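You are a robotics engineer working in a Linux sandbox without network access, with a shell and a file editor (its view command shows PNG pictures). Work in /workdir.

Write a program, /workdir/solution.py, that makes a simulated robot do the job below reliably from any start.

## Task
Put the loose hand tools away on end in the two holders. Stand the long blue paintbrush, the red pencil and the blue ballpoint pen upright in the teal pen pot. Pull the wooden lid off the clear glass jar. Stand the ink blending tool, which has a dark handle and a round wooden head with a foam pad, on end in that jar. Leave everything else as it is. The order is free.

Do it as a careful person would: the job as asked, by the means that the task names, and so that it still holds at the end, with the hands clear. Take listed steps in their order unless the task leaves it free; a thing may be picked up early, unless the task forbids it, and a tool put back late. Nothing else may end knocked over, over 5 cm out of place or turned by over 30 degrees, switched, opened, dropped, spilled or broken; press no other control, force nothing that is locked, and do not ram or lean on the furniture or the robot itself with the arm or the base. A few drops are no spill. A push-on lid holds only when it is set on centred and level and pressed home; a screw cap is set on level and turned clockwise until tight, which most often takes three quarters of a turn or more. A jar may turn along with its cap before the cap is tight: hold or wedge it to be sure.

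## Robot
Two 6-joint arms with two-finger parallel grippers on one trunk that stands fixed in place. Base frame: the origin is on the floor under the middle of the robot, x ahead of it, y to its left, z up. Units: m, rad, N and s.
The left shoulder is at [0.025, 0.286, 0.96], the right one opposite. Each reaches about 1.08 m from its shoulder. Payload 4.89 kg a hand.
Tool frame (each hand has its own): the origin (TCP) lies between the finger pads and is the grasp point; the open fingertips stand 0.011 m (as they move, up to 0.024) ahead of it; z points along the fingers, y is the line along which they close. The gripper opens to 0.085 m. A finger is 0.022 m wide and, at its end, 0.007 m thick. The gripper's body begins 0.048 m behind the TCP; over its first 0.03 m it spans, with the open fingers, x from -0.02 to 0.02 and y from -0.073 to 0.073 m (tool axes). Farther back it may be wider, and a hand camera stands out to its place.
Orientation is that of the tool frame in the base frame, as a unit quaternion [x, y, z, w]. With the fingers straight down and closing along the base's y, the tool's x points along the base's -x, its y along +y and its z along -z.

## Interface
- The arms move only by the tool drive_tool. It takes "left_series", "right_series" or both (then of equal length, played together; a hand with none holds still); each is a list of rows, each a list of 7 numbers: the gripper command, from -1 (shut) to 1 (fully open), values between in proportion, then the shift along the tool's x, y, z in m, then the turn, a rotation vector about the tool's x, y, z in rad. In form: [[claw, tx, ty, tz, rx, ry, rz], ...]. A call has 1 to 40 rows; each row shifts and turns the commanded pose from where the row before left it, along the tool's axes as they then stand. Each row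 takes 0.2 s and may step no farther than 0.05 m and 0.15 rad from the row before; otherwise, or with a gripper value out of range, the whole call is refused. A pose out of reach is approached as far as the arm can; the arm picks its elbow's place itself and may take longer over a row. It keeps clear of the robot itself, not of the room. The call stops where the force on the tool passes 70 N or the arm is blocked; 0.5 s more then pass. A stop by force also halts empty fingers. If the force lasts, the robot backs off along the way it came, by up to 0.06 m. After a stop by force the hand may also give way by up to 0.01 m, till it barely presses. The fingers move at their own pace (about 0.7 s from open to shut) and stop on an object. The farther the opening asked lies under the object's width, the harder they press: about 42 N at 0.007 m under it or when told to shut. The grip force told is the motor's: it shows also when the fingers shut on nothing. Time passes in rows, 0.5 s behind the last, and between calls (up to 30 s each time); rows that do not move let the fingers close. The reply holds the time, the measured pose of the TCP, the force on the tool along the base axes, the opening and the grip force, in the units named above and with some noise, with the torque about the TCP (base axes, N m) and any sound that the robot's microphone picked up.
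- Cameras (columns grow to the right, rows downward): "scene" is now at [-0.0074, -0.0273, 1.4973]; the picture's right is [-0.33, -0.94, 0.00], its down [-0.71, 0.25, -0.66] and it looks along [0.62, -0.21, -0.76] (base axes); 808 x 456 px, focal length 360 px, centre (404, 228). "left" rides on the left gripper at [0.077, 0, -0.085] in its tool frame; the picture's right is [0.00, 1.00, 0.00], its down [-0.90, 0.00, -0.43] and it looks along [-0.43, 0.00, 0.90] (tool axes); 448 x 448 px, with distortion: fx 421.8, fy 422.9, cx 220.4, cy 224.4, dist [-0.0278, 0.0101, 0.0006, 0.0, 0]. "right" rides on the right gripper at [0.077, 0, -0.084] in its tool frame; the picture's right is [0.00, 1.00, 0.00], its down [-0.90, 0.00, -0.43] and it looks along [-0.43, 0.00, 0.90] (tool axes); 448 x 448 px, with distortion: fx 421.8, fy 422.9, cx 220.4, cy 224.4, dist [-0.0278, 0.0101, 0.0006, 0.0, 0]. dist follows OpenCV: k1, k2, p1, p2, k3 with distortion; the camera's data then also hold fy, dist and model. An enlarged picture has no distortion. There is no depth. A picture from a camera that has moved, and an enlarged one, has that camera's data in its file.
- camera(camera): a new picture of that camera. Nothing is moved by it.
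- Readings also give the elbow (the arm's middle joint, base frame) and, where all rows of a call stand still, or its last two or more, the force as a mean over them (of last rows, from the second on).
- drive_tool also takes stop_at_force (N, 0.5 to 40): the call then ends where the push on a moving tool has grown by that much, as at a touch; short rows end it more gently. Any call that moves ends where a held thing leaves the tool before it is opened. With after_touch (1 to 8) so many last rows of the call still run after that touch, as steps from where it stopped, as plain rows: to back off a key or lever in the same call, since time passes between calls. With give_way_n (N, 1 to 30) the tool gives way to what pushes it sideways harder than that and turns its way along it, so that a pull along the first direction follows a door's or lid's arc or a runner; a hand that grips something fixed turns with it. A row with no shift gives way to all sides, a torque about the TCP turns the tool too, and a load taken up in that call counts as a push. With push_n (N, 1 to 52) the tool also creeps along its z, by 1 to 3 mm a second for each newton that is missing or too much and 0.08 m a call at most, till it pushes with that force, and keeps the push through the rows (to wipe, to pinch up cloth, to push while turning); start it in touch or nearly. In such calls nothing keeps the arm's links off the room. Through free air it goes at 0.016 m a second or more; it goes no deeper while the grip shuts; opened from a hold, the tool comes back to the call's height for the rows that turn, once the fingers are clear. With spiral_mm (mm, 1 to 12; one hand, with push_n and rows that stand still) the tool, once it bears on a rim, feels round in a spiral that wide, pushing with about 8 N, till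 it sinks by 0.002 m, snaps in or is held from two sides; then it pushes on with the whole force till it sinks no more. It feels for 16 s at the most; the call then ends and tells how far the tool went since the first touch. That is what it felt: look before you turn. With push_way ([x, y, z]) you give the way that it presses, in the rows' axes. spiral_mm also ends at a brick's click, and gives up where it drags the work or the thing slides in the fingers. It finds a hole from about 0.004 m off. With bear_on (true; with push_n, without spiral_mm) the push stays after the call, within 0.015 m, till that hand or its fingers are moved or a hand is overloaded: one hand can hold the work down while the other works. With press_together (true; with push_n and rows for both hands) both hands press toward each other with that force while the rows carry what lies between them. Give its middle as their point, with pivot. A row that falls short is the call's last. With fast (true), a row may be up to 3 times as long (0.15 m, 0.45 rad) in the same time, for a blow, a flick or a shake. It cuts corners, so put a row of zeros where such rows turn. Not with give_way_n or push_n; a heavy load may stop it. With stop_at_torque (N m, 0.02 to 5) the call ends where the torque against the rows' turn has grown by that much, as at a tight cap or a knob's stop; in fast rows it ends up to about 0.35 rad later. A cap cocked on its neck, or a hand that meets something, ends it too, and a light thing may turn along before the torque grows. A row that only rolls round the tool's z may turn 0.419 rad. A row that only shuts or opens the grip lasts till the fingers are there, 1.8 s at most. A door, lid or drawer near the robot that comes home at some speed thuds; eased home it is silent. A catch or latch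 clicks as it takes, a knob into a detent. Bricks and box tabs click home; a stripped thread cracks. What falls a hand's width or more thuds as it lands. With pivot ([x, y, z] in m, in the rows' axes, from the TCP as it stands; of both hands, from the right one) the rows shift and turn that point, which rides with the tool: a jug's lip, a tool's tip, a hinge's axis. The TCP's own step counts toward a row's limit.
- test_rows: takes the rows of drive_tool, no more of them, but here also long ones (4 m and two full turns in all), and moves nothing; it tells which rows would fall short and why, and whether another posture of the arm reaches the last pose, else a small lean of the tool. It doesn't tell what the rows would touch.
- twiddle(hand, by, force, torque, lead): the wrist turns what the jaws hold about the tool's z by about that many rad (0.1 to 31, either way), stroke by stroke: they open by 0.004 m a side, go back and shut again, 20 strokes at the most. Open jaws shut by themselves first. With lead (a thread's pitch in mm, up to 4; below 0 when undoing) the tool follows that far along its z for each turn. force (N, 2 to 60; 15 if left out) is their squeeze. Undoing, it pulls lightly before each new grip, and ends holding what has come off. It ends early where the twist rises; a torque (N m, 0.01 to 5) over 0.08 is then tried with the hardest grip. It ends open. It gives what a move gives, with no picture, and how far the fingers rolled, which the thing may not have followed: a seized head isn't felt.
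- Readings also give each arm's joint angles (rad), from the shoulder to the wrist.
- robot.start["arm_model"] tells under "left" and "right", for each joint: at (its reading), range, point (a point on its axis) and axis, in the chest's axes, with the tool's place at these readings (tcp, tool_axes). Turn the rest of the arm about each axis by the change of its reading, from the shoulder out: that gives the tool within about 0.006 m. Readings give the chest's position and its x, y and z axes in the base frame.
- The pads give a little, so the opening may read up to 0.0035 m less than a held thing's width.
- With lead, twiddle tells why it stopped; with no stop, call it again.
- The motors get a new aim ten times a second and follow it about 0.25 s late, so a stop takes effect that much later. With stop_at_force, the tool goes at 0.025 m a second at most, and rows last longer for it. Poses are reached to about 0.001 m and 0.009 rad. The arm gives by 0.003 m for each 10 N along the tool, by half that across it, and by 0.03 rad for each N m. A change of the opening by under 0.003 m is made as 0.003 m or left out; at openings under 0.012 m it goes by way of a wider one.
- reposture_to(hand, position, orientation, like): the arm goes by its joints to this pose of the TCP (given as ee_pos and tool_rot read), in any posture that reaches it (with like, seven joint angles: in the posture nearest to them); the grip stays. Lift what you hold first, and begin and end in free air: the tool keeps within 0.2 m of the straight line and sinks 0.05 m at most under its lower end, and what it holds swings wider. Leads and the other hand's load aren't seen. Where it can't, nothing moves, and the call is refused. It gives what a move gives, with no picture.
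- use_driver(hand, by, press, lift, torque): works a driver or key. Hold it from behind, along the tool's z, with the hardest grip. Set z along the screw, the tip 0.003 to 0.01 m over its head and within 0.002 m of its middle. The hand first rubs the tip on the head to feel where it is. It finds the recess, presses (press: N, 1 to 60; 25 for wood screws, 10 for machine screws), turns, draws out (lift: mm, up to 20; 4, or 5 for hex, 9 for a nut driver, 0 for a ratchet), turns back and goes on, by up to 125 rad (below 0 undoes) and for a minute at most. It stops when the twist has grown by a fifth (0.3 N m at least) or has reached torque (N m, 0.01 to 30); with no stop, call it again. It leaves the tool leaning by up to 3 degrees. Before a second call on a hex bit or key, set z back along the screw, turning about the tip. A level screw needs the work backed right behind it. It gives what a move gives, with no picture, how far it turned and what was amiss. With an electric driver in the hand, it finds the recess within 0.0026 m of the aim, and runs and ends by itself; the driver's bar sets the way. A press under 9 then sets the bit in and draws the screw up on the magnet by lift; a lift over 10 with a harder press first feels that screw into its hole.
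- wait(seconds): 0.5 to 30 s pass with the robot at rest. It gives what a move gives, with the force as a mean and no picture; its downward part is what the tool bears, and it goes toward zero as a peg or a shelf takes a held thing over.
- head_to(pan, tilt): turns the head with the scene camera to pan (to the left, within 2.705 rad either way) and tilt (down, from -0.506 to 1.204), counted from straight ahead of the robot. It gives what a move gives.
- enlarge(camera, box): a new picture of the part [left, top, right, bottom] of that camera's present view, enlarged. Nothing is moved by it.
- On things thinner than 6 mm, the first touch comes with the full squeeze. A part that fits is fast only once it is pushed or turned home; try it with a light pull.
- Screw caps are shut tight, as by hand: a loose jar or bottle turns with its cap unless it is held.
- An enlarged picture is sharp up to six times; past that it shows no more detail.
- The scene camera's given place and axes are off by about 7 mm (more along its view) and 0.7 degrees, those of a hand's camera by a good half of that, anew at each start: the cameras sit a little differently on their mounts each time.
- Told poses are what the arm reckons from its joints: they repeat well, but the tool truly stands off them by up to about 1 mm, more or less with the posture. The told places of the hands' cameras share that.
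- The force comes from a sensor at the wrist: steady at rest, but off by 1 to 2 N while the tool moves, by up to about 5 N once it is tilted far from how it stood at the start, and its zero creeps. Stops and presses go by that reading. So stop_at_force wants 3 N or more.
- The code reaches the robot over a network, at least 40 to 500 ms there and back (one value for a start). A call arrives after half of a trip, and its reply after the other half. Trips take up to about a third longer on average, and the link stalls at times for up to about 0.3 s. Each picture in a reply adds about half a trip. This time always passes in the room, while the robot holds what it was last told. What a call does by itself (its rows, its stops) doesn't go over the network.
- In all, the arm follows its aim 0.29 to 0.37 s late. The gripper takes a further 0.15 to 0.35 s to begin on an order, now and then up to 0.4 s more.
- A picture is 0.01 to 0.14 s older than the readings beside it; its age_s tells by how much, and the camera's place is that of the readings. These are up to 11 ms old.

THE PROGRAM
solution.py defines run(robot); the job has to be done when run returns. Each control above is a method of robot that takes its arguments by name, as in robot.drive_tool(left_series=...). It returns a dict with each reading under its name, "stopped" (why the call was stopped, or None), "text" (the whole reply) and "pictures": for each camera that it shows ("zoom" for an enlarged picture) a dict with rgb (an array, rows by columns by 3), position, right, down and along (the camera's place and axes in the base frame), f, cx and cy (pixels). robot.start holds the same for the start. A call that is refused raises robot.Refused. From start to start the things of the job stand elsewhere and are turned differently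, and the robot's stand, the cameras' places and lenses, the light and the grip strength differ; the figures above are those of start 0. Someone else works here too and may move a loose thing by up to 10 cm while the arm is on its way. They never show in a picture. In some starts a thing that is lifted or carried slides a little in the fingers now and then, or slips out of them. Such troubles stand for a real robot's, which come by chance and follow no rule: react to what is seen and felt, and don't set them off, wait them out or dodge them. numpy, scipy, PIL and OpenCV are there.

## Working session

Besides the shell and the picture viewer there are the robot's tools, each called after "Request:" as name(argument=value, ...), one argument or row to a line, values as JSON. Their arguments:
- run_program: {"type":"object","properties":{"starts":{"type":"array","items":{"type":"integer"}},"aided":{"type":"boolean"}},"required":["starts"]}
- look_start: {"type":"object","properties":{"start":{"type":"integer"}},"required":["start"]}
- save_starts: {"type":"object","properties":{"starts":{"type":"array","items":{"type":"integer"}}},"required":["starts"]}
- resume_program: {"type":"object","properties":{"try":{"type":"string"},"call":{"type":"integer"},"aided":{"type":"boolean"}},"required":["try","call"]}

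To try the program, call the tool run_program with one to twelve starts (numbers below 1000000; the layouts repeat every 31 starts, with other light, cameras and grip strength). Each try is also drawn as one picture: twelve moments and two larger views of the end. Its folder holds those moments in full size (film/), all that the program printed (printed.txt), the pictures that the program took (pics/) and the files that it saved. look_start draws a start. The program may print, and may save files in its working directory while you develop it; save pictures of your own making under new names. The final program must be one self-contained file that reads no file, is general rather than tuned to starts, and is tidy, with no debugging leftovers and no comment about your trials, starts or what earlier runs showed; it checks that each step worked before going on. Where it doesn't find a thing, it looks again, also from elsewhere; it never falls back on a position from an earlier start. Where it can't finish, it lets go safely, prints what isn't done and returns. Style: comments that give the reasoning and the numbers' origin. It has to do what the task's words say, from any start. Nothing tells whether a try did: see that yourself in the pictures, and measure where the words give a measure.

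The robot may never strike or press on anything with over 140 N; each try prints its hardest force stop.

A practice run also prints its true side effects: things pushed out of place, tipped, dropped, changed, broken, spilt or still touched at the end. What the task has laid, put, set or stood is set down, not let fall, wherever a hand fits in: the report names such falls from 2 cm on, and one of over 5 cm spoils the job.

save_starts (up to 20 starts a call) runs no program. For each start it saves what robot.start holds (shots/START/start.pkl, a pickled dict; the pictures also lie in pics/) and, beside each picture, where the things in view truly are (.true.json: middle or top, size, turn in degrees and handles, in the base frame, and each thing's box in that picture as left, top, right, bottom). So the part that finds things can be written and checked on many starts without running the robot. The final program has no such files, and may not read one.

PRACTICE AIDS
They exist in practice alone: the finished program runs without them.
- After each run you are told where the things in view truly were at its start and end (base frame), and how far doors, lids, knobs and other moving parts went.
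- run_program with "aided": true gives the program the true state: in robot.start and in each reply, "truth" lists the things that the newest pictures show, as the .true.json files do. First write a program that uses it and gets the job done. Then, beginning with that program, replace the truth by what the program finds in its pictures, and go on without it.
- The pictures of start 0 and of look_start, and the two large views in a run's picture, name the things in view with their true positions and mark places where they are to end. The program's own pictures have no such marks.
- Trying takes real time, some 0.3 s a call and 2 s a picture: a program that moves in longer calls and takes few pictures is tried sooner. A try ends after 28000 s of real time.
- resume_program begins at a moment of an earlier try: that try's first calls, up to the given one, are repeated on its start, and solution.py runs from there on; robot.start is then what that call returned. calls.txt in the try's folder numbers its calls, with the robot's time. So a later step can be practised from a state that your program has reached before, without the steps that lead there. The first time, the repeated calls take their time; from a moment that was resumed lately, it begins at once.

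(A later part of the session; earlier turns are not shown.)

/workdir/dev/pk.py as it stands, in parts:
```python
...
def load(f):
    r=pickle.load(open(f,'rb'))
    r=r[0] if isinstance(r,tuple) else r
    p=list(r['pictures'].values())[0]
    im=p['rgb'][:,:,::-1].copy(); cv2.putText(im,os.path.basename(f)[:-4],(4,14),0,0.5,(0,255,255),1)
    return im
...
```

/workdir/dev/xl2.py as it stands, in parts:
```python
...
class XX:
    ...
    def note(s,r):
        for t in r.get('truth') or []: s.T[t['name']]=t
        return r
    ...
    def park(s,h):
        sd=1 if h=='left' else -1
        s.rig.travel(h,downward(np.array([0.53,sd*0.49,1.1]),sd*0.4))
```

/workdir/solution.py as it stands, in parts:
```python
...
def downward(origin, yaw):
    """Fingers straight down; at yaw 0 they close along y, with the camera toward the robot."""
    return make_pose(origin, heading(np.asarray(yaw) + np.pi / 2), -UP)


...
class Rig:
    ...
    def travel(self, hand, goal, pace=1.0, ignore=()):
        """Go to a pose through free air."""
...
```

```bash
cd /workdir && cat dev/x3.py dev/x4.py dev/summ.py dev/pk.py dev/tile.py dev/rect0.py dev/t2.py; python3 dev/summ.py; cat shots/0/pics/000_scene.true.json | head -80; ls shots/0/pics
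```

```text
def pick_pose(point,a,t,flip,w):
    z=-np.cos(t)*UP-np.sin(t)*a; y=flip*np.cross(UP,a)
    low=np.cos(t)*a-np.sin(t)*UP
    corner=np.array([point[0],point[1],TABLE+0.001])
    if t==0: return make_pose(corner-tip_ahead(w)*z,y,z)
    h=point[2]-TABLE-0.001
    # contact point lies u behind the tip and v from the low edge
    u=v=h/(np.cos(t)+np.sin(t))
    return make_pose(point+u*z+v*low-tip_ahead(w)*z-0.011*low,y,z)
def stand(P,foot_l,ax_l,foot,alpha):
    # pose with local axis ax_l up, closing direction at alpha
    y=heading(alpha); yl=np.array([0,1.,0])
    A=np.stack([np.cross(y,UP),y,UP],-1); B=np.stack([np.cross(yl,ax_l),yl,ax_l],-1)
    R=A@B.T
    return make_pose(foot-R@foot_l,R[:,1],R[:,2])
def run(robot):
    x=XX(robot); rig=x.rig
    x.park('left');x.park('right');x.head()
    pot=x.c('teal pen pot'); pot[2]=TABLE
    for name,h,L,g,sg,t,lean_az in (('pen','right',0.142,0.122,-1,0.35,0.0),('pencil','left',0.172,0.152,1,0.7,0.9),('art brush','left',0.225,0.18,1,0,-0.9)):
        c=x.c(name); a=sg*heading(np.radians(x.T[name]['yaw'])); foot=c-a*L/2
        best=None
        for flip in (1,-1):
            P=pick_pose(foot+g*a,a,t,flip,0.01)
            q,gap=rig.assess(h,P[None],opening=0.03,low=True)
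            if gap[0]<0.005: continue
            fl=to_local(P,foot); al=P[:3,:3].T@a
            for alpha in np.radians(np.arange(0,360,15)):
                S=stand(P,fl,al,pot+0.004*UP,alpha); Ln=turned(S,0.3*np.cross(UP,heading(lean_az)),pot+0.004*UP)
                q,gp=rig.assess(h,np.array([S,shifted(S,0.12*UP),Ln,backed(Ln,0.05)]),opening=0.01)
                cost=rig.arms[h].strain(q).max()-20*min(gp.min(),0.03)
                if gp.min()>0.002 and (best is None or cost<best[0]): best=(cost,P,S,Ln,fl,al,gp,alpha)
        cost,P,S,Ln,fl,al,gp,alpha=best; print(name,cost,gp,fl,al,alpha)
        rig.asked[h]=0.03
        rig.travel(h,shifted(P,0.05*UP)); x.cam(h,name[-3:]+'hover')
        rig.line(h,shifted(P,0.006*UP),0.3,stop_at_force=6)
        print(rig.line(h,shifted(P,-0.005*UP),0.025,stop_at_force=5)); x.say(h,'touch'); print('   below plan',rig.pose(h)[2,3]-P[2,3])
        rig.line(h,P,0.1); x.say(h,'at')
        rig.grip(h,0); x.say(h,'grip')
        rig.load[h]=np.array([[*(fl+s*al),0.006] for s in np.linspace(0,L,12)])
        rig.line(h,shifted(P,0.04*UP),0.4); x.cam(h,name[-3:]+'held')
        rig.travel(h,shifted(S,0.12*UP),0.7); x.say(h,'above'); x.cam(h,name[-3:]+'above')
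        x.zoom(pot+0.18*UP,name[-3:]+'z0',0.2,[name]); print('   expect',to_base(rig.pose(h),fl+al*L/2))
        rig.load[h]=np.zeros((0,4))
        rig.line(h,shifted(S,0.01*UP),0.4,stop_at_force=5)
        print(rig.line(h,shifted(S,-0.006*UP),0.025,stop_at_force=4)); x.say(h,'floor'); print('   below plan',rig.pose(h)[2,3]-S[2,3])
        S=shifted(rig.pose(h),0.001*UP)
        Ln=turned(S,0.3*np.cross(UP,heading(lean_az)),to_base(S,fl))
        print(rig.line(h,Ln,0.3,stop_at_force=5)); x.say(h,'lean')
        rig.grip(h,0.035); x.say(h,'open')
        rig.line(h,shifted(backed(Ln,0.06),0.01*UP),0.4); x.cam(h,name[-3:]+'after')
        rig.line(h,shifted(rig.pose(h),0.12*UP),0.6); x.room.cans['pot']=(pot,0.07,L)
        x.park(h); x.room.cans['pot']=(pot,0.04,0.098)
        x.zoom(pot+0.1*UP,name[-3:]+'z1',0.14,['pen','pencil','art brush'])
    x.room.cans['pot']=(pot,0.1,0.23)
    # ink tool: turn it, lay it down, take it by the bulb
    n='ink blending tool'; h='left'; c=x.c(n); a=np.array([1.,0,0])
    P=downward(np.array([c[0]-0.021,c[1],TABLE+0.005+tip_ahead(0.032)]),0)
    rig.asked[h]=0.055; rig.travel(h,shifted(P,0.06*UP)); rig.line(h,P,0.3); rig.grip(h,0); x.say(h,'head')
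    rig.line(h,shifted(P,0.04*UP),0.4); x.cam(h,'inkheld')
    yaw=np.radians(-120)
    Q=downward(np.array([0.68,0.27,P[2,3]]),yaw)
    rig.travel(h,shifted(Q,0.03*UP),0.7); rig.line(h,shifted(Q,0.0005*UP),0.2); x.say(h,'laid'); rig.grip(h,0.055); rig.line(h,shifted(Q,0.06*UP),0.4)
    x.cam(h,'inklaid'); print(x.T[n])
    c=x.c(n); a=heading(yaw); bulb=c+0.0295*a; bulb[2]=TABLE+0.0105
    for flip in (1,-1):
        P=pick_pose(bulb,a,np.radians(60),flip,0.021); q,gap=rig.assess(h,P[None],opening=0.04,low=True); print(q,gap)
        if gap[0]>0: break
    rig.asked[h]=0.04; rig.travel(h,shifted(P,0.05*UP)); x.cam(h,'inkhover'); print(rig.line(h,P,0.3,stop_at_force=5)); rig.grip(h,0); x.say(h,'bulb')
    ax=np.cos(0.087)*a-np.sin(0.087)*UP; foot=bulb-0.069*ax; fl=to_local(P,foot); al=P[:3,:3].T@ax
    rig.line(h,shifted(P,0.06*UP),0.4); x.cam(h,'inkheld2'); print(x.T[n])
    spot=np.array([0.66,0.2,TABLE])
    for alpha in np.radians(np.arange(0,360,15)+90):
        S=stand(P,fl,al,spot,alpha)
        if rig.assess(h,S[None],opening=0.02)[1][0]>0.01: break
    rig.travel(h,shifted(S,0.05*UP),0.7); x.cam(h,'inkabove'); x.zoom(spot+0.1*UP,'inkz',0.12,[n]);print('   expect',to_base(rig.pose(h),fl+al*0.0395))
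    rig.line(h,shifted(S,0.008*UP),0.3); print(rig.line(h,shifted(S,-0.008*UP),0.025,stop_at_force=4)); x.say(h,'floor'); print('   below plan',rig.pose(h)[2,3]-S[2,3])
    rig.grip(h,0.03); rig.line(h,shifted(S,0.07*UP),0.3); x.cam(h,'inkafter'); print(x.T[n])
def pick_pose(point,a,t,flip,w):
    z=-np.cos(t)*UP-np.sin(t)*a; y=flip*np.cross(UP,a)
    low=np.cos(t)*a-np.sin(t)*UP
    corner=np.array([point[0],point[1],TABLE+0.001])
    if t==0: return make_pose(corner-tip_ahead(w)*z,y,z)
    h=point[2]-TABLE-0.001
    # contact point lies u behind the tip and v from the low edge
    u=v=h/(np.cos(t)+np.sin(t))
    return make_pose(point+u*z+v*low-tip_ahead(w)*z-0.011*low,y,z)
def stand(P,foot_l,ax_l,foot,alpha):
    # pose with local axis ax_l up, closing direction at alpha
    y=heading(alpha); yl=np.array([0,1.,0])
    A=np.stack([np.cross(y,UP),y,UP],-1); B=np.stack([np.cross(yl,ax_l),yl,ax_l],-1)
    R=A@B.T
    return make_pose(foot-R@foot_l,R[:,1],R[:,2])
def run(robot):
    x=XX(robot); rig=x.rig
    x.park('left');x.park('right');x.head()
    pot=x.c('teal pen pot'); pot[2]=TABLE
    name='art brush';h='left';L=0.225
    for g,t in ((0.18,0),(0.16,0),(0.145,0),(0.18,0.4),(0.16,0.4)):
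        x.zoom(x.c(name),'b',0.2,[name])
        c=x.c(name); a=heading(np.radians(x.T[name]['yaw'])); foot=c-a*L/2
        P=pick_pose(foot+g*a,a,t,1,0.01)
        if rig.assess(h,P[None],opening=0.03,low=True)[1][0]<0: P=pick_pose(foot+g*a,a,t,-1,0.01)
        fl=to_local(P,foot); al=P[:3,:3].T@a
        rig.asked[h]=0.03
        rig.travel(h,shifted(P,0.03*UP)); rig.line(h,P,0.2); rig.grip(h,0); x.say(h,'grip %.3f %.1f'%(g,t))
        U=shifted(P,0.03*UP)
        for G in (U,shifted(U,[0,0.1,0]),turned(U,0.6*UP,U[:3,3]),turned(shifted(U,0.1*UP),0.6*np.cross(a,UP),U[:3,3]+0.1*UP),U):
            st=rig.line(h,G,0.8)
            if st: print(st); break
            x.cam(h,'c'); print('   off',(x.c(name)-to_base(rig.pose(h),fl+al*L/2))*1000,rig.width(h))
        rig.line(h,shifted(P,0.001*UP),0.2); rig.grip(h,0.03); rig.line(h,shifted(P,0.1*UP))
    # ink tool: turn it, lay it down, take it by the bulb
    n='ink blending tool'; h='left'; c=x.c(n); a=np.array([1.,0,0])
    P=downward(np.array([c[0]-0.021,c[1],TABLE+0.005+tip_ahead(0.032)]),0)
    rig.asked[h]=0.055; rig.travel(h,shifted(P,0.06*UP)); rig.line(h,P,0.3); rig.grip(h,0); x.say(h,'head')
    rig.line(h,shifted(P,0.04*UP),0.4); x.cam(h,'inkheld')
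    yaw=np.radians(-120)
    Q=downward(np.array([0.68,0.27,P[2,3]]),yaw)
    rig.travel(h,shifted(Q,0.03*UP),0.7); rig.line(h,shifted(Q,0.0005*UP),0.2); x.say(h,'laid'); rig.grip(h,0.055); rig.line(h,shifted(Q,0.06*UP),0.4)
    x.cam(h,'inklaid'); print(x.T[n])
    c=x.c(n); a=heading(yaw); bulb=c+0.0295*a; bulb[2]=TABLE+0.0105
    for flip in (1,-1):
        P=pick_pose(bulb,a,np.radians(60),flip,0.021); q,gap=rig.assess(h,P[None],opening=0.04,low=True); print(q,gap)
        if gap[0]>0: break
    rig.asked[h]=0.04; rig.travel(h,shifted(P,0.05*UP)); x.cam(h,'inkhover'); print(rig.line(h,P,0.3,stop_at_force=5)); rig.grip(h,0); x.say(h,'bulb')
    ax=np.cos(0.087)*a-np.sin(0.087)*UP; foot=bulb-0.069*ax; fl=to_local(P,foot); al=P[:3,:3].T@ax
    rig.line(h,shifted(P,0.06*UP),0.4); x.cam(h,'inkheld2'); print(x.T[n])
    spot=np.array([0.66,0.2,TABLE])
    for alpha in np.radians(np.arange(0,360,15)+90):
        S=stand(P,fl,al,spot,alpha)
        if rig.assess(h,S[None],opening=0.02)[1][0]>0.01: break
    rig.travel(h,shifted(S,0.05*UP),0.7); x.cam(h,'inkabove'); x.zoom(spot+0.1*UP,'inkz',0.12,[n]);print('   expect',to_base(rig.pose(h),fl+al*0.0395))
    rig.line(h,shifted(S,0.008*UP),0.3); print(rig.line(h,shifted(S,-0.008*UP),0.025,stop_at_force=4)); x.say(h,'floor'); print('   below plan',rig.pose(h)[2,3]-S[2,3])
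    rig.grip(h,0.03); rig.line(h,shifted(S,0.07*UP),0.3); x.cam(h,'inkafter'); print(x.T[n])
import pickle, json, numpy as np
for s in range(31):
    d=pickle.load(open(f'shots/{s}/start.pkl','rb'))
    T={}
    for c in ('scene','left','right'):
        for t in json.load(open(f'shots/{s}/pics/000_{c}.true.json'))['things']:
            T[t['name']]=t
    print(s,'L',d['left_ee_pos'],'R',d['right_ee_pos'],'head',d['head pan, tilt'],'chest',d['chest position'], d['left_tool_rot'], d['right_tool_rot'])
    for n,t in sorted(T.items()):
        print('   %-20s'%n,t['centre'],t['size'],t['yaw'],t['tilt'],t['foot_top_z'])
import sys,pickle,cv2,os
sys.path.insert(0,'/workdir/dev')
from tile import tile
def load(f):
    r=pickle.load(open(f,'rb'))
    r=r[0] if isinstance(r,tuple) else r
    p=list(r['pictures'].values())[0]
    im=p['rgb'][:,:,::-1].copy(); cv2.putText(im,os.path.basename(f)[:-4],(4,14),0,0.5,(0,255,255),1)
    return im
if __name__=='__main__':
    tile([load(sys.argv[4]+'/'+n+'.pkl') for n in sys.argv[5:]],sys.argv[1],int(sys.argv[2]),float(sys.argv[3]))
import sys,cv2,numpy as np,os
def tile(files,out,cols=4,scale=1.0):
    ims=[]
    for f in files:
        im=cv2.imread(f) if isinstance(f,str) else f.copy()
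        if scale!=1: im=cv2.resize(im,None,fx=scale,fy=scale,interpolation=cv2.INTER_AREA if scale<1 else cv2.INTER_CUBIC)
        if isinstance(f,str): cv2.putText(im,os.path.basename(f)[:-4],(4,14),0,0.45,(0,255,255),1)
        ims.append(im)
    h=max(i.shape[0] for i in ims);w=max(i.shape[1] for i in ims)
    rows=(len(ims)+cols-1)//cols
    M=np.zeros((rows*h,cols*w,3),np.uint8)
    for k,i in enumerate(ims): M[k//cols*h:k//cols*h+i.shape[0],k%cols*w:k%cols*w+i.shape[1]]=i
    cv2.imwrite(out,M)
if __name__=='__main__':
    tile(sys.argv[4:],sys.argv[1],int(sys.argv[2]),float(sys.argv[3]))
import pickle, numpy as np, cv2
def rect(p,z=0.76,x0=0.45,x1=1.5,y0=-1.1,y1=1.0,res=0.0015):
    xs=np.arange(x1,x0,-res);ys=np.arange(y1,y0,-res)
    P=np.stack(np.broadcast_arrays(xs[:,None],ys[None,:],z),-1)-p['position']
    d=P@p['along'];u=p['cx']+p['f']*(P@p['right'])/d;v=p['cy']+p['f']*(P@p['down'])/d
    im=cv2.remap(p['rgb'],u.astype('f'),v.astype('f'),cv2.INTER_CUBIC)[:,:,::-1].copy()
    for x in np.arange(0.5,1.5,0.1):
        r=int((x1-x)/res);cv2.line(im,(0,r),(20,r),(0,0,255));cv2.putText(im,'%.1f'%x,(22,r+4),0,0.4,(0,0,255))
    for y in np.arange(-1,1,0.1):
        c=int((y1-y)/res);cv2.line(im,(c,im.shape[0]-15),(c,im.shape[0]),(0,255,255));cv2.putText(im,'%.1f'%y,(c-10,im.shape[0]-20),0,0.4,(0,255,255))
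    return im
p=pickle.load(open('runs/003_start0/s0.pkl','rb'))['pictures']['scene']
cv2.imwrite('view/a.png',rect(p))
import pickle,glob
exec(''.join(open(f).read() for f in sorted(glob.glob('src/[0123]*.py'))))
exec(open('dev/x3.py').read())
np.set_printoptions(precision=3,suppress=True)
class R: start=pickle.load(open('shots/0/start.pkl','rb'))
room=Room();room.edge=0.56;rig=Rig(R,room)
pot=np.array([0.813,-0.047,TABLE]); room.cans['pot']=(pot,0.04,0.098); room.cans['jar']=(np.array([0.718,-0.233,0]),0.04,0.11)
h='right';L=0.142;g=0.122
c=np.array([0.683,-0.549,0.765]);a=-heading(np.radians(-156));foot=c-a*L/2
for t in (0,0.3,0.6):
  for flip in (1,-1):
    P=pick_pose(foot+g*a,a,t,flip,0.01)
    q,gap=rig.assess(h,P[None],opening=0.03,low=True,other=False); print('t',t,'flip',flip,q,gap)
    fl=to_local(P,foot); al=P[:3,:3].T@a
    for alpha in np.radians(np.arange(0,360,15)):
        S=stand(P,fl,al,pot+0.004*UP,alpha); Ln=turned(S,0.3*np.cross(UP,heading(0)),pot+0.004*UP)
        q,gp=rig.assess(h,np.array([S,shifted(S,0.12*UP),Ln,backed(Ln,0.05)]),opening=0.01,other=False)
        if gp.max()>-1: print('  ',int(np.degrees(alpha)),S[:3,2],gp)
0 L [0.5382, 0.157, 1.1697] R [0.5126, -0.3737, 1.08] head [-0.333, 0.857] chest [-0.0002, -0.0002, 0.9599] [0.0, 1.0, 0.0, 0.0] [0.0, 1.0, 0.0, -0.001]
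   art brush            [0.757, 0.169, 0.765] [0.225, 0.009, 0.01] 50.0 0 [0.76, 0.77]
   glass storage jar    [0.718, -0.233, 0.807] [0.08, 0.08, 0.094] -22.0 0 [0.76, 0.854]
   ink blending tool    [0.744, 0.31, 0.775] [0.032, 0.032, 0.079] -90.0 95 [0.753, 0.796]
   lid                  [0.718, -0.233, 0.857] [0.08, 0.08, 0.025] -22.0 0 [0.844, 0.87]
   pen                  [0.683, -0.549, 0.765] [0.142, 0.012, 0.01] -156.0 0 [0.76, 0.77]
   pencil               [0.659, -0.019, 0.764] [0.172, 0.008, 0.008] 116.0 0 [0.76, 0.768]
   teal pen pot         [0.813, -0.047, 0.809] [0.08, 0.08, 0.098] 179.0 0 [0.76, 0.858]
1 L [0.4637, 0.101, 1.1772] R [0.6787, -0.3866, 1.0865] head [-0.283, 0.616] chest [-0.0002, -0.0002, 0.96] [0.0, 1.0, 0.0, 0.0] [-0.001, 1.0, -0.001, -0.001]
   art brush            [0.75, 0.115, 0.765] [0.225, 0.009, 0.01] 89.0 0 [0.76, 0.77]
   black rubber mallet  [0.985, -0.491, 0.775] [0.202, 0.056, 0.035] -90.0 3 [0.752, 0.798]
   brown card offcut    [0.919, -0.536, 0.76] [0.046, 0.022, 0.0] -90.0 0 [0.76, 0.76]
   glass storage jar    [0.747, -0.263, 0.807] [0.08, 0.08, 0.094] 40.0 0 [0.76, 0.854]
   ink blending tool    [0.794, 0.31, 0.775] [0.032, 0.032, 0.079] -90.0 95 [0.753, 0.796]
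   lid                  [0.747, -0.263, 0.857] [0.08, 0.08, 0.025] 40.0 0 [0.844, 0.87]
   pen                  [0.845, -0.439, 0.765] [0.142, 0.012, 0.01] -41.0 0 [0.76, 0.77]
   pencil               [0.845, 0.076, 0.764] [0.172, 0.008, 0.008] -61.0 0 [0.76, 0.768]
   teal pen pot         [0.78, -0.102, 0.809] [0.08, 0.08, 0.098] 58.0 0 [0.76, 0.858]
2 L [0.5252, 0.1961, 1.1587] R [0.6059, -0.3261, 1.0831] head [0.086, 0.881] chest [0.0, 0.0, 0.96] [0.0, 1.0, 0.0, 0.0] [0.0, 1.0, 0.0, 0.0]
   art brush            [0.851, 0.032, 0.765] [0.225, 0.009, 0.01] -142.0 0 [0.76, 0.77]
   glass storage jar    [0.749, -0.158, 0.807] [0.08, 0.08, 0.094] 81.0 0 [0.76, 0.854]
   ink blending tool    [0.844, 0.31, 0.775] [0.032, 0.032, 0.079] -90.0 95 [0.753, 0.796]
   lid                  [0.749, -0.158, 0.857] [0.08, 0.08, 0.025] 81.0 0 [0.844, 0.87]
   pen                  [0.798, -0.549, 0.765] [0.142, 0.012, 0.01] 53.0 0 [0.76, 0.77]
   pencil               [0.753, 0.205, 0.764] [0.172, 0.008, 0.008] -114.0 0 [0.76, 0.768]
   teal pen pot         [0.925, -0.108, 0.809] [0.08, 0.08, 0.098] -10.0 0 [0.76, 0.858]
3 L [0.5476, 0.1201, 1.0991] R [0.4869, -0.2785, 1.1162] head [-0.014, 0.675] chest [-0.0001, 0.0002, 0.9599] [0.0, 1.0, 0.0, 0.0] [0.001, 1.0, 0.0, 0.0]
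< truncated lines 230-313 >
..., 0.765] [0.142, 0.012, 0.01] -56.0 0 [0.76, 0.77]
   pencil               [0.815, 0.142, 0.764] [0.172, 0.008, 0.008] -1.0 0 [0.76, 0.768]
   teal pen pot         [0.835, 0.028, 0.809] [0.08, 0.08, 0.098] 173.0 0 [0.76, 0.858]
14 L [0.534, 0.1707, 1.1049] R [0.5909, -0.2135, 1.1269] head [-0.091, 0.757] chest [0.0001, 0.0, 0.96] [0.0, 1.0, -0.001, 0.001] [0.0, 1.0, 0.0, 0.0]
   art brush            [0.866, 0.201, 0.765] [0.225, 0.009, 0.01] -65.0 0 [0.76, 0.77]
   glass storage jar    [0.735, -0.163, 0.807] [0.08, 0.08, 0.094] -142.0 0 [0.76, 0.854]
   ink blending tool    [0.844, 0.36, 0.775] [0.032, 0.032, 0.079] -90.0 95 [0.753, 0.796]
   lid                  [0.735, -0.163, 0.857] [0.08, 0.08, 0.025] -142.0 0 [0.844, 0.87]
   pen                  [0.822, -0.367, 0.765] [0.142, 0.012, 0.01] -91.0 0 [0.76, 0.77]
   pencil               [0.775, 0.201, 0.764] [0.172, 0.008, 0.008] 87.0 0 [0.76, 0.768]
   teal pen pot         [0.916, -0.147, 0.809] [0.08, 0.08, 0.098] 79.0 0 [0.76, 0.858]
15 L [0.4609, 0.1125, 1.1706] R [0.5824, -0.4659, 1.0937] head [-0.021, 0.574] chest [-0.0, -0.0001, 0.96] [0.0, 1.0, 0.0, 0.0] [0.001, 1.0, 0.001, 0.0]
   art brush            [0.73, 0.073, 0.765] [0.225, 0.009, 0.01] 113.0 0 [0.76, 0.77]
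   brown card offcut    [0.869, -0.536, 0.76] [0.046, 0.022, 0.0] -90.0 0 [0.76, 0.76]
   glass storage jar    [0.808, -0.327, 0.807] [0.08, 0.08, 0.094] -40.0 0 [0.76, 0.854]
   ink blending tool    [0.744, 0.31, 0.775] [0.032, 0.032, 0.079] -90.0 95 [0.753, 0.796]
   lid                  [0.808, -0.327, 0.857] [0.08, 0.08, 0.025] -40.0 0 [0.844, 0.87]
   pen                  [0.668, -0.348, 0.765] [0.142, 0.012, 0.01] -74.0 0 [0.76, 0.77]
   pencil               [0.685, -0.09, 0.764] [0.172, 0.008, 0.008] 26.0 0 [0.76, 0.768]
   teal pen pot         [0.826, -0.096, 0.809] [0.08, 0.08, 0.098] -81.0 0 [0.76, 0.858]
16 L [0.4742, 0.0121, 1.1259] R [0.5973, -0.4157, 1.0733] head [-0.408, 0.717] chest [-0.0002, 0.0, 0.9599] [0.0, 1.0, 0.0, 0.0] [0.001, 1.0, 0.0, -0.001]
   art brush            [0.632, -0.003, 0.765] [0.225, 0.009, 0.01] 54.0 0 [0.76, 0.77]
   brown card offcut    [0.869, -0.586, 0.76] [0.046, 0.022, 0.0] -90.0 0 [0.76, 0.76]
   glass storage jar    [0.695, -0.454, 0.807] [0.08, 0.08, 0.094] -103.0 0 [0.76, 0.854]
   ink blending tool    [0.744, 0.26, 0.775] [0.032, 0.032, 0.079] -90.0 95 [0.753, 0.796]
   lid                  [0.695, -0.454, 0.857] [0.08, 0.08, 0.025] -103.0 0 [0.844, 0.87]
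   pen                  [0.638, -0.29, 0.765] [0.142, 0.012, 0.01] -80.0 0 [0.76, 0.77]
   pencil               [0.826, -0.09, 0.764] [0.172, 0.008, 0.008] -89.0 0 [0.76, 0.768]
   teal pen pot         [0.78, -0.255, 0.809] [0.08, 0.08, 0.098] 154.0 0 [0.76, 0.858]
17 L [0.537, 0.1604, 1.1318] R [0.6354, -0.411, 1.1454] head [0.031, 0.768] chest [-0.0, -0.0001, 0.9602] [0.0, 1.0, 0.0, 0.0] [0.0, 1.0, -0.001, 0.0]
   art brush            [0.856, 0.248, 0.765] [0.225, 0.009, 0.01] 4.0 0 [0.76, 0.77]
   glass storage jar    [0.842, -0.453, 0.807] [0.08, 0.08, 0.094] 44.0 0 [0.76, 0.854]
   ink blending tool    [0.794, 0.31, 0.775] [0.032, 0.032, 0.079] -90.0 95 [0.753, 0.796]
   lid                  [0.842, -0.453, 0.857] [0.08, 0.08, 0.025] 44.0 0 [0.844, 0.87]
   pen                  [0.67, -0.165, 0.765] [0.142, 0.012, 0.01] 63.0 0 [0.76, 0.77]
   pencil               [0.681, 0.006, 0.764] [0.172, 0.008, 0.008] -135.0 0 [0.76, 0.768]
   teal pen pot         [0.824, -0.135, 0.809] [0.08, 0.08, 0.098] -66.0 0 [0.76, 0.858]
18 L [0.5595, 0.034, 1.0713] R [0.4837, -0.3854, 1.1322] head [-0.447, 0.799] chest [0.0001, -0.0, 0.9599] [0.0, 1.0, 0.0, 0.0] [0.001, 1.0, -0.001, 0.001]
   art brush            [0.757, 0.112, 0.765] [0.225, 0.009, 0.01] 95.0 0 [0.76, 0.77]
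   glass storage jar    [0.797, -0.431, 0.807] [0.08, 0.08, 0.094] -117.0 0 [0.76, 0.854]
   ink blending tool    [0.744, 0.26, 0.775] [0.032, 0.032, 0.079] -90.0 95 [0.753, 0.796]
   lid                  [0.797, -0.431, 0.857] [0.08, 0.08, 0.025] -117.0 0 [0.844, 0.87]
   pen                  [0.75, -0.59, 0.765] [0.142, 0.012, 0.01] -144.0 0 [0.76, 0.77]
   pencil               [0.672, 0.116, 0.764] [0.172, 0.008, 0.008] -96.0 0 [0.76, 0.768]
   teal pen pot         [0.769, -0.139, 0.809] [0.08, 0.08, 0.098] -82.0 0 [0.76, 0.858]
19 L [0.6142, 0.2599, 1.0959] R [0.6177, -0.218, 1.1091] head [0.065, 0.834] chest [0.0001, 0.0001, 0.96] [0.0, 1.0, 0.0, 0.0] [0.001, 1.0, 0.0, 0.0]
   art brush            [0.853, 0.293, 0.765] [0.225, 0.009, 0.01] -179.0 0 [0.76, 0.77]
   glass storage jar    [0.727, -0.183, 0.807] [0.08, 0.08, 0.094] -105.0 0 [0.76, 0.854]
   ink blending tool    [0.794, 0.36, 0.775] [0.032, 0.032, 0.079] -90.0 95 [0.753, 0.796]
   lid                  [0.727, -0.183, 0.857] [0.08, 0.08, 0.025] -105.0 0 [0.844, 0.87]
   pen                  [0.825, -0.514, 0.765] [0.142, 0.012, 0.01] 58.0 0 [0.76, 0.77]
   pencil               [0.712, 0.053, 0.764] [0.172, 0.008, 0.008] 98.0 0 [0.76, 0.768]
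   teal pen pot         [0.872, 0.162, 0.809] [0.08, 0.08, 0.098] -175.0 0 [0.76, 0.858]
20 L [0.5564, 0.0644, 1.0923] R [0.4664, -0.3122, 1.1717] head [-0.204, 0.623] chest [0.0002, -0.0002, 0.9599] [0.0, 1.0, 0.0, -0.001] [0.002, 1.0, 0.0, 0.001]
   art brush            [0.762, 0.06, 0.765] [0.225, 0.009, 0.01] 82.0 0 [0.76, 0.77]
   glass storage jar    [0.727, -0.453, 0.807] [0.08, 0.08, 0.094] -156.0 0 [0.76, 0.854]
   ink blending tool    [0.744, 0.26, 0.775] [0.032, 0.032, 0.079] -90.0 95 [0.753, 0.796]
   lid                  [0.727, -0.453, 0.857] [0.08, 0.08, 0.025] -156.0 0 [0.844, 0.87]
   pen                  [0.634, -0.452, 0.765] [0.142, 0.012, 0.01] -101.0 0 [0.76, 0.77]
   pencil               [0.637, 0.037, 0.764] [0.172, 0.008, 0.008] -29.0 0 [0.76, 0.768]
   teal pen pot         [0.801, -0.121, 0.809] [0.08, 0.08, 0.098] 144.0 0 [0.76, 0.858]
21 L [0.5288, 0.1863, 1.1753] R [0.5234, -0.2919, 1.163] head [0.206, 0.88] chest [0.0002, -0.0001, 0.96] [0.0, 1.0, 0.0, 0.0] [0.0, 1.0, 0.0, 0.0]
   art brush            [0.878, 0.114, 0.765] [0.225, 0.009, 0.01] -89.0 0 [0.76, 0.77]
   glass storage jar    [0.814, -0.17, 0.807] [0.08, 0.08, 0.094] -112.0 0 [0.76, 0.854]
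   ink blending tool    [0.844, 0.31, 0.775] [0.032, 0.032, 0.079] -90.0 95 [0.753, 0.796]
   lid                  [0.814, -0.17, 0.857] [0.08, 0.08, 0.025] -112.0 0 [0.844, 0.87]
   pen                  [0.865, -0.385, 0.765] [0.142, 0.012, 0.01] 22.0 0 [0.76, 0.77]
   pencil               [0.784, 0.093, 0.764] [0.172, 0.008, 0.008] -124.0 0 [0.76, 0.768]
   teal pen pot         [0.826, -0.061, 0.809] [0.08, 0.08, 0.098] -173.0 0 [0.76, 0.858]
22 L [0.5395, 0.1522, 1.0896] R [0.5049, -0.2433, 1.1385] head [-0.417, 0.667] chest [-0.0, -0.0, 0.96] [0.0, 1.0, 0.0, 0.0] [0.0, 1.0, 0.0, 0.0]
   art brush            [0.838, 0.201, 0.765] [0.225, 0.009, 0.01] -7.0 0 [0.76, 0.77]
   glass storage jar    [0.689, -0.205, 0.807] [0.08, 0.08, 0.094] -22.0 0 [0.76, 0.854]
   ink blending tool    [0.794, 0.26, 0.775] [0.032, 0.032, 0.079] -90.0 95 [0.753, 0.796]
   lid                  [0.689, -0.205, 0.857] [0.08, 0.08, 0.025] -22.0 0 [0.844, 0.87]
   pen                  [0.668, -0.485, 0.765] [0.142, 0.012, 0.01] -113.0 0 [0.76, 0.77]
   pencil               [0.673, -0.059, 0.764] [0.172, 0.008, 0.008] -50.0 0 [0.76, 0.768]
   teal pen pot         [0.863, -0.15, 0.809] [0.08, 0.08, 0.098] -146.0 0 [0.76, 0.858]
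23 L [0.6009, 0.1236, 1.0976] R [0.5578, -0.2705, 1.1117] head [0.12, 0.611] chest [-0.0001, -0.0, 0.96] [0.0, 1.0, 0.0, 0.0] [0.0, 1.0, 0.0, 0.0]
   art brush            [0.81, 0.2, 0.765] [0.225, 0.009, 0.01] 0.0 0 [0.76, 0.77]
   glass storage jar    [0.683, -0.326, 0.807] [0.08, 0.08, 0.094] 107.0 0 [0.76, 0.854]
   ink blending tool    [0.744, 0.26, 0.775] [0.032, 0.032, 0.079] -90.0 95 [0.753, 0.796]
   lid                  [0.683, -0.326, 0.857] [0.08, 0.08, 0.025] 107.0 0 [0.844, 0.87]
   pen                  [0.634, -0.496, 0.765] [0.142, 0.012, 0.01] -155.0 0 [0.76, 0.77]
   pencil               [0.65, 0.302, 0.764] [0.172, 0.008, 0.008] -96.0 0 [0.76, 0.768]
   teal pen pot         [0.775, -0.087, 0.809] [0.08, 0.08, 0.098] 17.0 0 [0.76, 0.858]
24 L [0.5367, 0.1612, 1.0708] R [0.4959, -0.2621, 1.1775] head [0.054, 0.539] chest [0.0001, 0.0, 0.9602] [0.001, 1.0, 0.0, 0.0] [0.0, 1.0, 0.0, 0.0]
   art brush            [0.895, 0.114, 0.765] [0.225, 0.009, 0.01] -95.0 0 [0.76, 0.77]
   glass storage jar    [0.868, -0.396, 0.807] [0.08, 0.08, 0.094] -7.0 0 [0.76, 0.854]
   ink blending tool    [0.794, 0.36, 0.775] [0.032, 0.032, 0.079] -90.0 95 [0.753, 0.796]
   pen                  [0.762, -0.115, 0.765] [0.142, 0.012, 0.01] 178.0 0 [0.76, 0.77]
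   pencil               [0.701, 0.159, 0.764] [0.172, 0.008, 0.008] -85.0 0 [0.76, 0.768]
   teal pen pot         [0.672, -0.017, 0.809] [0.08, 0.08, 0.098] 20.0 0 [0.76, 0.858]
25 L [0.555, 0.0823, 1.0768] R [0.5553, -0.4215, 1.1286] head [-0.271, 0.836] chest [-0.0001, 0.0, 0.9599] [-0.001, 1.0, 0.0, -0.001] [0.0, 1.0, 0.0, 0.0]
   art brush            [0.793, 0.017, 0.765] [0.225, 0.009, 0.01] 91.0 0 [0.76, 0.77]
   glass storage jar    [0.783, -0.466, 0.807] [0.08, 0.08, 0.094] -34.0 0 [0.76, 0.854]
   ink blending tool    [0.794, 0.31, 0.775] [0.032, 0.032, 0.079] -90.0 95 [0.753, 0.796]
   lid                  [0.783, -0.466, 0.857] [0.08, 0.08, 0.025] -34.0 0 [0.844, 0.87]
   pen                  [0.694, -0.252, 0.765] [0.142, 0.012, 0.01] 137.0 0 [0.76, 0.77]
   pencil               [0.692, 0.028, 0.764] [0.172, 0.008, 0.008] -27.0 0 [0.76, 0.768]
   teal pen pot         [0.679, -0.086, 0.809] [0.08, 0.08, 0.098] 92.0 0 [0.76, 0.858]
26 L [0.6072, 0.1793, 1.1127] R [0.5568, -0.2509, 1.1157] head [-0.035, 0.785] chest [-0.0001, 0.0, 0.9602] [0.0, 1.0, 0.0, 0.0] [0.0, 1.0, 0.0, 0.0]
   art brush            [0.858, 0.17, 0.765] [0.225, 0.009, 0.01] -117.0 0 [0.76, 0.77]
   glass storage jar    [0.79, -0.202, 0.807] [0.08, 0.08, 0.094] -19.0 0 [0.76, 0.854]
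   ink blending tool    [0.794, 0.31, 0.775] [0.032, 0.032, 0.079] -90.0 95 [0.753, 0.796]
   lid                  [0.79, -0.202, 0.857] [0.08, 0.08, 0.025] -19.0 0 [0.844, 0.87]
   pen                  [0.732, -0.564, 0.765] [0.142, 0.012, 0.01] 127.0 0 [0.76, 0.77]
   pencil               [0.688, 0.352, 0.764] [0.172, 0.008, 0.008] 113.0 0 [0.76, 0.768]
   teal pen pot         [0.72, -0.081, 0.809] [0.08, 0.08, 0.098] 40.0 0 [0.76, 0.858]
27 L [0.6204, 0.2911, 1.1134] R [0.5063, -0.2406, 1.0718] head [-0.082, 0.922] chest [0.0001, 0.0, 0.9599] [0.0, 1.0, 0.0, 0.0] [0.003, 1.0, 0.001, -0.002]
   art brush            [0.881, 0.036, 0.765] [0.225, 0.009, 0.01] -88.0 0 [0.76, 0.77]
   glass storage jar    [0.679, -0.096, 0.807] [0.08, 0.08, 0.094] -28.0 0 [0.76, 0.854]
   ink blending tool    [0.794, 0.36, 0.775] [0.032, 0.032, 0.079] -90.0 95 [0.753, 0.796]
   lid                  [0.679, -0.096, 0.857] [0.08, 0.08, 0.025] -28.0 0 [0.844, 0.87]
   pen                  [0.708, -0.381, 0.765] [0.142, 0.012, 0.01] 5.0 0 [0.76, 0.77]
   pencil               [0.663, 0.149, 0.764] [0.172, 0.008, 0.008] 109.0 0 [0.76, 0.768]
   teal pen pot         [0.799, -0.051, 0.809] [0.08, 0.08, 0.098] 73.0 0 [0.76, 0.858]
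28 L [0.5539, 0.0838, 1.0849] R [0.6624, -0.4382, 1.0709] head [-0.138, 0.681] chest [-0.0001, 0.0, 0.9599] [0.001, 1.0, -0.001, -0.001] [0.0, 1.0, 0.0, 0.0]
   art brush            [0.911, 0.11, 0.765] [0.225, 0.009, 0.01] 65.0 0 [0.76, 0.77]
   brown card offcut    [0.969, -0.536, 0.76] [0.046, 0.022, 0.0] -90.0 0 [0.76, 0.76]
   glass storage jar    [0.739, -0.378, 0.807] [0.08, 0.08, 0.094] 158.0 0 [0.76, 0.854]
   ink blending tool    [0.844, 0.31, 0.775] [0.032, 0.032, 0.079] -90.0 95 [0.753, 0.796]
   lid                  [0.739, -0.378, 0.857] [0.08, 0.08, 0.025] 158.0 0 [0.844, 0.87]
   pen                  [0.819, -0.169, 0.765] [0.142, 0.012, 0.01] 15.0 0 [0.76, 0.77]
   pencil               [0.746, 0.06, 0.764] [0.172, 0.008, 0.008] 19.0 0 [0.76, 0.768]
   teal pen pot         [0.886, -0.266, 0.809] [0.08, 0.08, 0.098] -72.0 0 [0.76, 0.858]
29 L [0.5257, 0.1942, 1.166] R [0.5746, -0.2819, 1.0839] head [0.093, 0.548] chest [0.0001, -0.0, 0.9599] [0.001, 1.0, -0.002, 0.0] [0.0, 1.0, 0.0, 0.0]
   art brush            [0.842, 0.181, 0.765] [0.225, 0.009, 0.01] 57.0 0 [0.76, 0.77]
   glass storage jar    [0.781, -0.216, 0.807] [0.08, 0.08, 0.094] 101.0 0 [0.76, 0.854]
   ink blending tool    [0.794, 0.36, 0.775] [0.032, 0.032, 0.079] -90.0 95 [0.753, 0.796]
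   lid                  [0.781, -0.216, 0.857] [0.08, 0.08, 0.025] 101.0 0 [0.844, 0.87]
   pen                  [0.693, -0.295, 0.765] [0.142, 0.012, 0.01] 99.0 0 [0.76, 0.77]
   pencil               [0.683, 0.199, 0.764] [0.172, 0.008, 0.008] 50.0 0 [0.76, 0.768]
   teal pen pot         [0.862, -0.051, 0.809] [0.08, 0.08, 0.098] 82.0 0 [0.76, 0.858]
30 L [0.5413, 0.3261, 1.1058] R [0.5794, -0.2504, 1.0905] head [0.213, 0.607] chest [0.0001, -0.0, 0.9602] [0.0, 1.0, 0.0, 0.0] [0.0, 1.0, 0.0, 0.0]
   art brush            [0.858, 0.214, 0.765] [0.225, 0.009, 0.01] -121.0 0 [0.76, 0.77]
   glass storage jar    [0.869, 0.002, 0.807] [0.08, 0.08, 0.094] 77.0 0 [0.76, 0.854]
   ink blending tool    [0.794, 0.36, 0.775] [0.032, 0.032, 0.079] -90.0 95 [0.753, 0.796]
   lid                  [0.869, 0.002, 0.857] [0.08, 0.08, 0.025] 77.0 0 [0.844, 0.87]
   pen                  [0.793, -0.397, 0.765] [0.142, 0.012, 0.01] 109.0 0 [0.76, 0.77]
   pencil               [0.735, 0.223, 0.764] [0.172, 0.008, 0.008] 85.0 0 [0.76, 0.768]
   teal pen pot         [0.683, -0.081, 0.809] [0.08, 0.08, 0.098] 63.0 0 [0.76, 0.858]
{"time_s": 0.0, "things": [{"name": "art brush", "centre": [0.757, 0.169, 0.765], "size": [0.225, 0.009, 0.01], "yaw": 50.0, "tilt": 0, "foot_top_z": [0.76, 0.77], "box": [210, 217, 279, 241]}, {"name": "teal pen pot", "centre": [0.813, -0.047, 0.809], "size": [0.08, 0.08, 0.098], "yaw": 179.0, "tilt": 0, "foot_top_z": [0.76, 0.858], "box": [297, 164, 332, 208]}, {"name": "pencil", "centre": [0.659, -0.019, 0.764], "size": [0.172, 0.008, 0.008], "yaw": 116.0, "tilt": 0, "foot_top_z": [0.76, 0.768], "box": [290, 220, 343, 257]}, {"name": "pen", "centre": [0.683, -0.549, 0.765], "size": [0.142, 0.012, 0.01], "yaw": -156.0, "tilt": 0, "foot_top_z": [0.76, 0.77], "box": [471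, 177, 508, 200]}, {"name": "glass storage jar", "centre": [0.718, -0.233, 0.807], "size": [0.08, 0.08, 0.094], "yaw": -22.0, "tilt": 0, "foot_top_z": [0.76, 0.854], "box": [371, 183, 401, 215]}, {"name": "ink blending tool", "centre": [0.744, 0.31, 0.775], "size": [0.032, 0.032, 0.079], "yaw": -90.0, "tilt": 95, "foot_top_z": [0.753, 0.796], "box": [178, 230, 193, 258]}, {"name": "lid", "centre": [0.718, -0.233, 0.857], "size": [0.08, 0.08, 0.025], "yaw": -22.0, "tilt": 0, "foot_top_z": [0.844, 0.87], "box": [371, 168, 401, 193]}]}000_left.json
000_left.png
000_left.true.json
000_right.json
000_right.png
000_right.true.json
000_scene.json
000_scene.png
000_scene.true.json
```

View /workdir/start0/pics/000_scene.png

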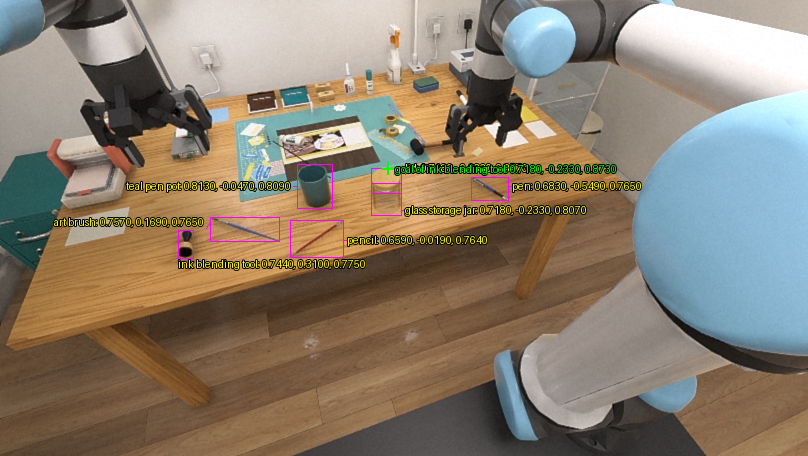

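```bash
cd /workdir && cat start0/pics/000_scene.json | head -50; ls start0/pics; python3 dev/pk.py view/a.png 4 0.75 runs/003_start0 art_brush pencil pen ink_blending_tool teal_pen_pot lid lid2 lid3; cat shots/0/pics/000_left.json
```

```text
{"position": [-0.0074, -0.0273, 1.4973], "right": [-0.328, -0.9447, 0.0], "down": [-0.7136, 0.2477, -0.6553], "along": [0.6191, -0.2149, -0.7553], "f": 359.6, "cx": 404.0, "cy": 228.0, "age_s": 0.037}000_left.json
000_left.png
000_right.json
000_right.png
000_scene.json
000_scene.png
{"position": [0.4608, 0.1574, 1.2541], "right": [-0.0005, 1.0, -0.0021], "down": [0.9024, 0.0013, 0.4309], "along": [0.4309, -0.0016, -0.9024], "f": 421.8, "cx": 220.4, "cy": 224.4, "fy": 422.9, "dist": [-0.0278, 0.0101, 0.0006, 0.0, 0], "model": "radial", "age_s": 0.024}
```

View /workdir/view/a.png

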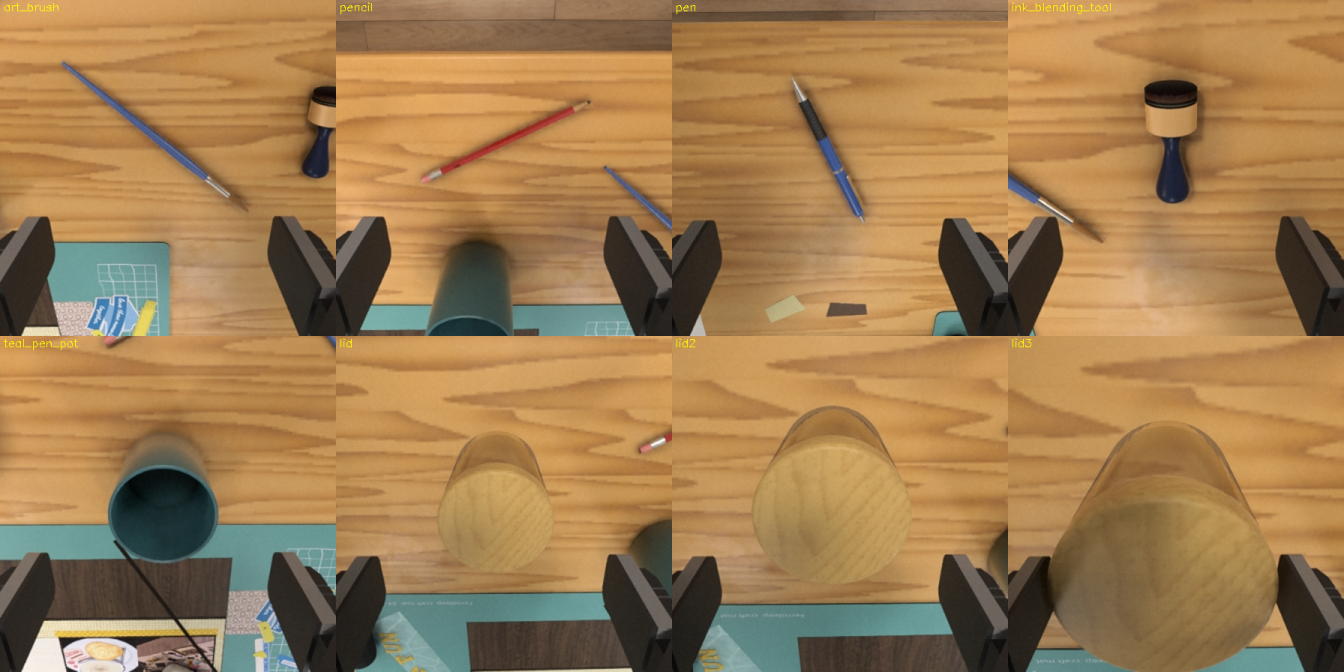

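```bash
cd /workdir && ls runs/008_start31 runs/008_start31/pics | head -40; cat runs/008_start31/pics/$(ls runs/008_start31/pics | grep json | head -1); echo; head -12 runs/008_start31/calls.txt | cut -c1-200; df -h /workdir | tail -1; python3 - <<'E'
import pickle
r,_=pickle.load(open('/workdir/runs/008_start31/inkz.pkl','rb'))
print(r.keys()); print(r['text'][:600]); print({k:(v if k!='rgb' else v.shape) for k,v in r['pictures']['zoom'].items()}); print(r['truth'][0])
E
```

```text
runs/008_start31:
b.pkl
c.pkl
calls.txt
film
film.png
inkabove.pkl
inkafter.pkl
inkheld.pkl
inkheld2.pkl
inkhover.pkl
inklaid.pkl
inkz.pkl
pics
printed.txt
solution.py

runs/008_start31/pics:
000_left.json
000_left.png
000_right.json
000_right.png
000_scene.json
000_scene.png
005_scene.json
005_scene.png
006_zoom.json
006_zoom.png
012_left.json
012_left.png
015_left.json
015_left.png
017_left.json
017_left.png
020_left.json
020_left.png
022_left.json
022_left.png
027_zoom.json
027_zoom.png
{"position": [0.4611, 0.1606, 1.1983], "right": [0.0008, 1.0, 0.0013], "down": [0.903, -0.0014, 0.4295], "along": [0.4295, 0.0009, -0.903], "f": 421.8, "cx": 220.4, "cy": 224.4, "fy": 422.9, "dist": [-0.0278, 0.0101, 0.0006, 0.0, 0], "model": "radial", "age_s": 0.042}
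1 2.9 s drive_tool
2 5.3 s drive_tool
3 6.7 s head_to
4 7.0 s camera
5 7.5 s enlarge
6 11.4 s drive_tool
7 13.5 s drive_tool
8 15.5 s drive_tool
9 17.2 s drive_tool
10 17.5 s camera
11 19.6 s drive_tool
12 20.0 s camera
/dev/vda        252G  1.6G   80G   2% /
dict_keys(['stopped', 'text', '5.69 times; it has an f, cx and cy of its own', 'truth', 'pictures'])
5.69 times; it has an f, cx and cy of its own
{'position': array([-1.000e-04, -8.500e-03,  1.502e+00]), 'right': array([-0.0985, -0.9951,  0.    ]), 'down': array([-0.7143,  0.0707, -0.6963]), 'along': array([ 0.6929, -0.0686, -0.7178]), 'f': 1723.0, 'cx': 927.5, 'cy': 250.8, 'age_s': 0.035, 'rgb': (456, 808, 3)}
{'name': 'art brush', 'centre': [0.756, 0.168, 0.765], 'size': [0.225, 0.009, 0.01], 'yaw': 50.0, 'tilt': 0, 'foot_top_z': [0.76, 0.77]}
```

```bash
cd /workdir
cat > dev/x5.py <<'E'
def run(robot):
    x=XX(robot); rig=x.rig
    log=[]
    def keep(tag,r):
        x.note(r)
        p=dict(list(r['pictures'].values())[0]); p['rgb']=cv2.imencode('.png',p['rgb'])[1]
        log.append(dict(tag=tag,pic=p,truth=dict(x.T),reading={k:v for k,v in rig.reading.items() if k not in('pictures','text','arm_model','truth')}))
    x.park('left');x.park('right')
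    rig.reading=robot.head_to(pan=-0.1,tilt=0.8)
    keep('scene',robot.camera(camera='scene'))
    for k,u in enumerate((130,390)):
        keep('tile%d'%k,robot.enlarge(camera='scene',box=[u,140,u+283,300]))
    before={n:x.c(n) for n in x.T}
    for n in ('ink blending tool','art brush','pencil','teal pen pot','lid','pen'):
        if n not in x.T: print('no truth',n); continue
        c=x.c(n); h='left' if c[1]>0 else 'right'
        top=c[2]+0.05*(n=='teal pen pot')+0.012*(n=='lid')
        if n=='lid': views=[(0.0,0.13),(1.5,0.06),(1.5-np.pi,0.06)]
        elif n=='teal pen pot': views=[(0.0,0.13)]
        else: views=[(0.0,0.19)]
        for yaw,hh in views:
            base=rig.arms[h].base; az=np.arctan2(c[1]-base[1],c[0]-base[0])
            P=downward(np.array([c[0],c[1],top+hh]),az+yaw)
            try: rig.travel(h,P)
            except Trouble as e: print(n,e); continue
            keep(n,robot.camera(camera=h))
            for m in before:
                if np.linalg.norm(x.c(m)-before[m])>0.003: print('MOVED',m,before[m],x.c(m),'at',n,rig.reading['clock']); before[m]=x.c(m)
        if n=='pencil' or n=='teal pen pot': x.park(h)
    pickle.dump(log,open('log.pkl','wb'))
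E
cat src/*.py dev/xl2.py dev/x5.py > solution.py; python3 -c "import solution"
```

```text
(no output)
```

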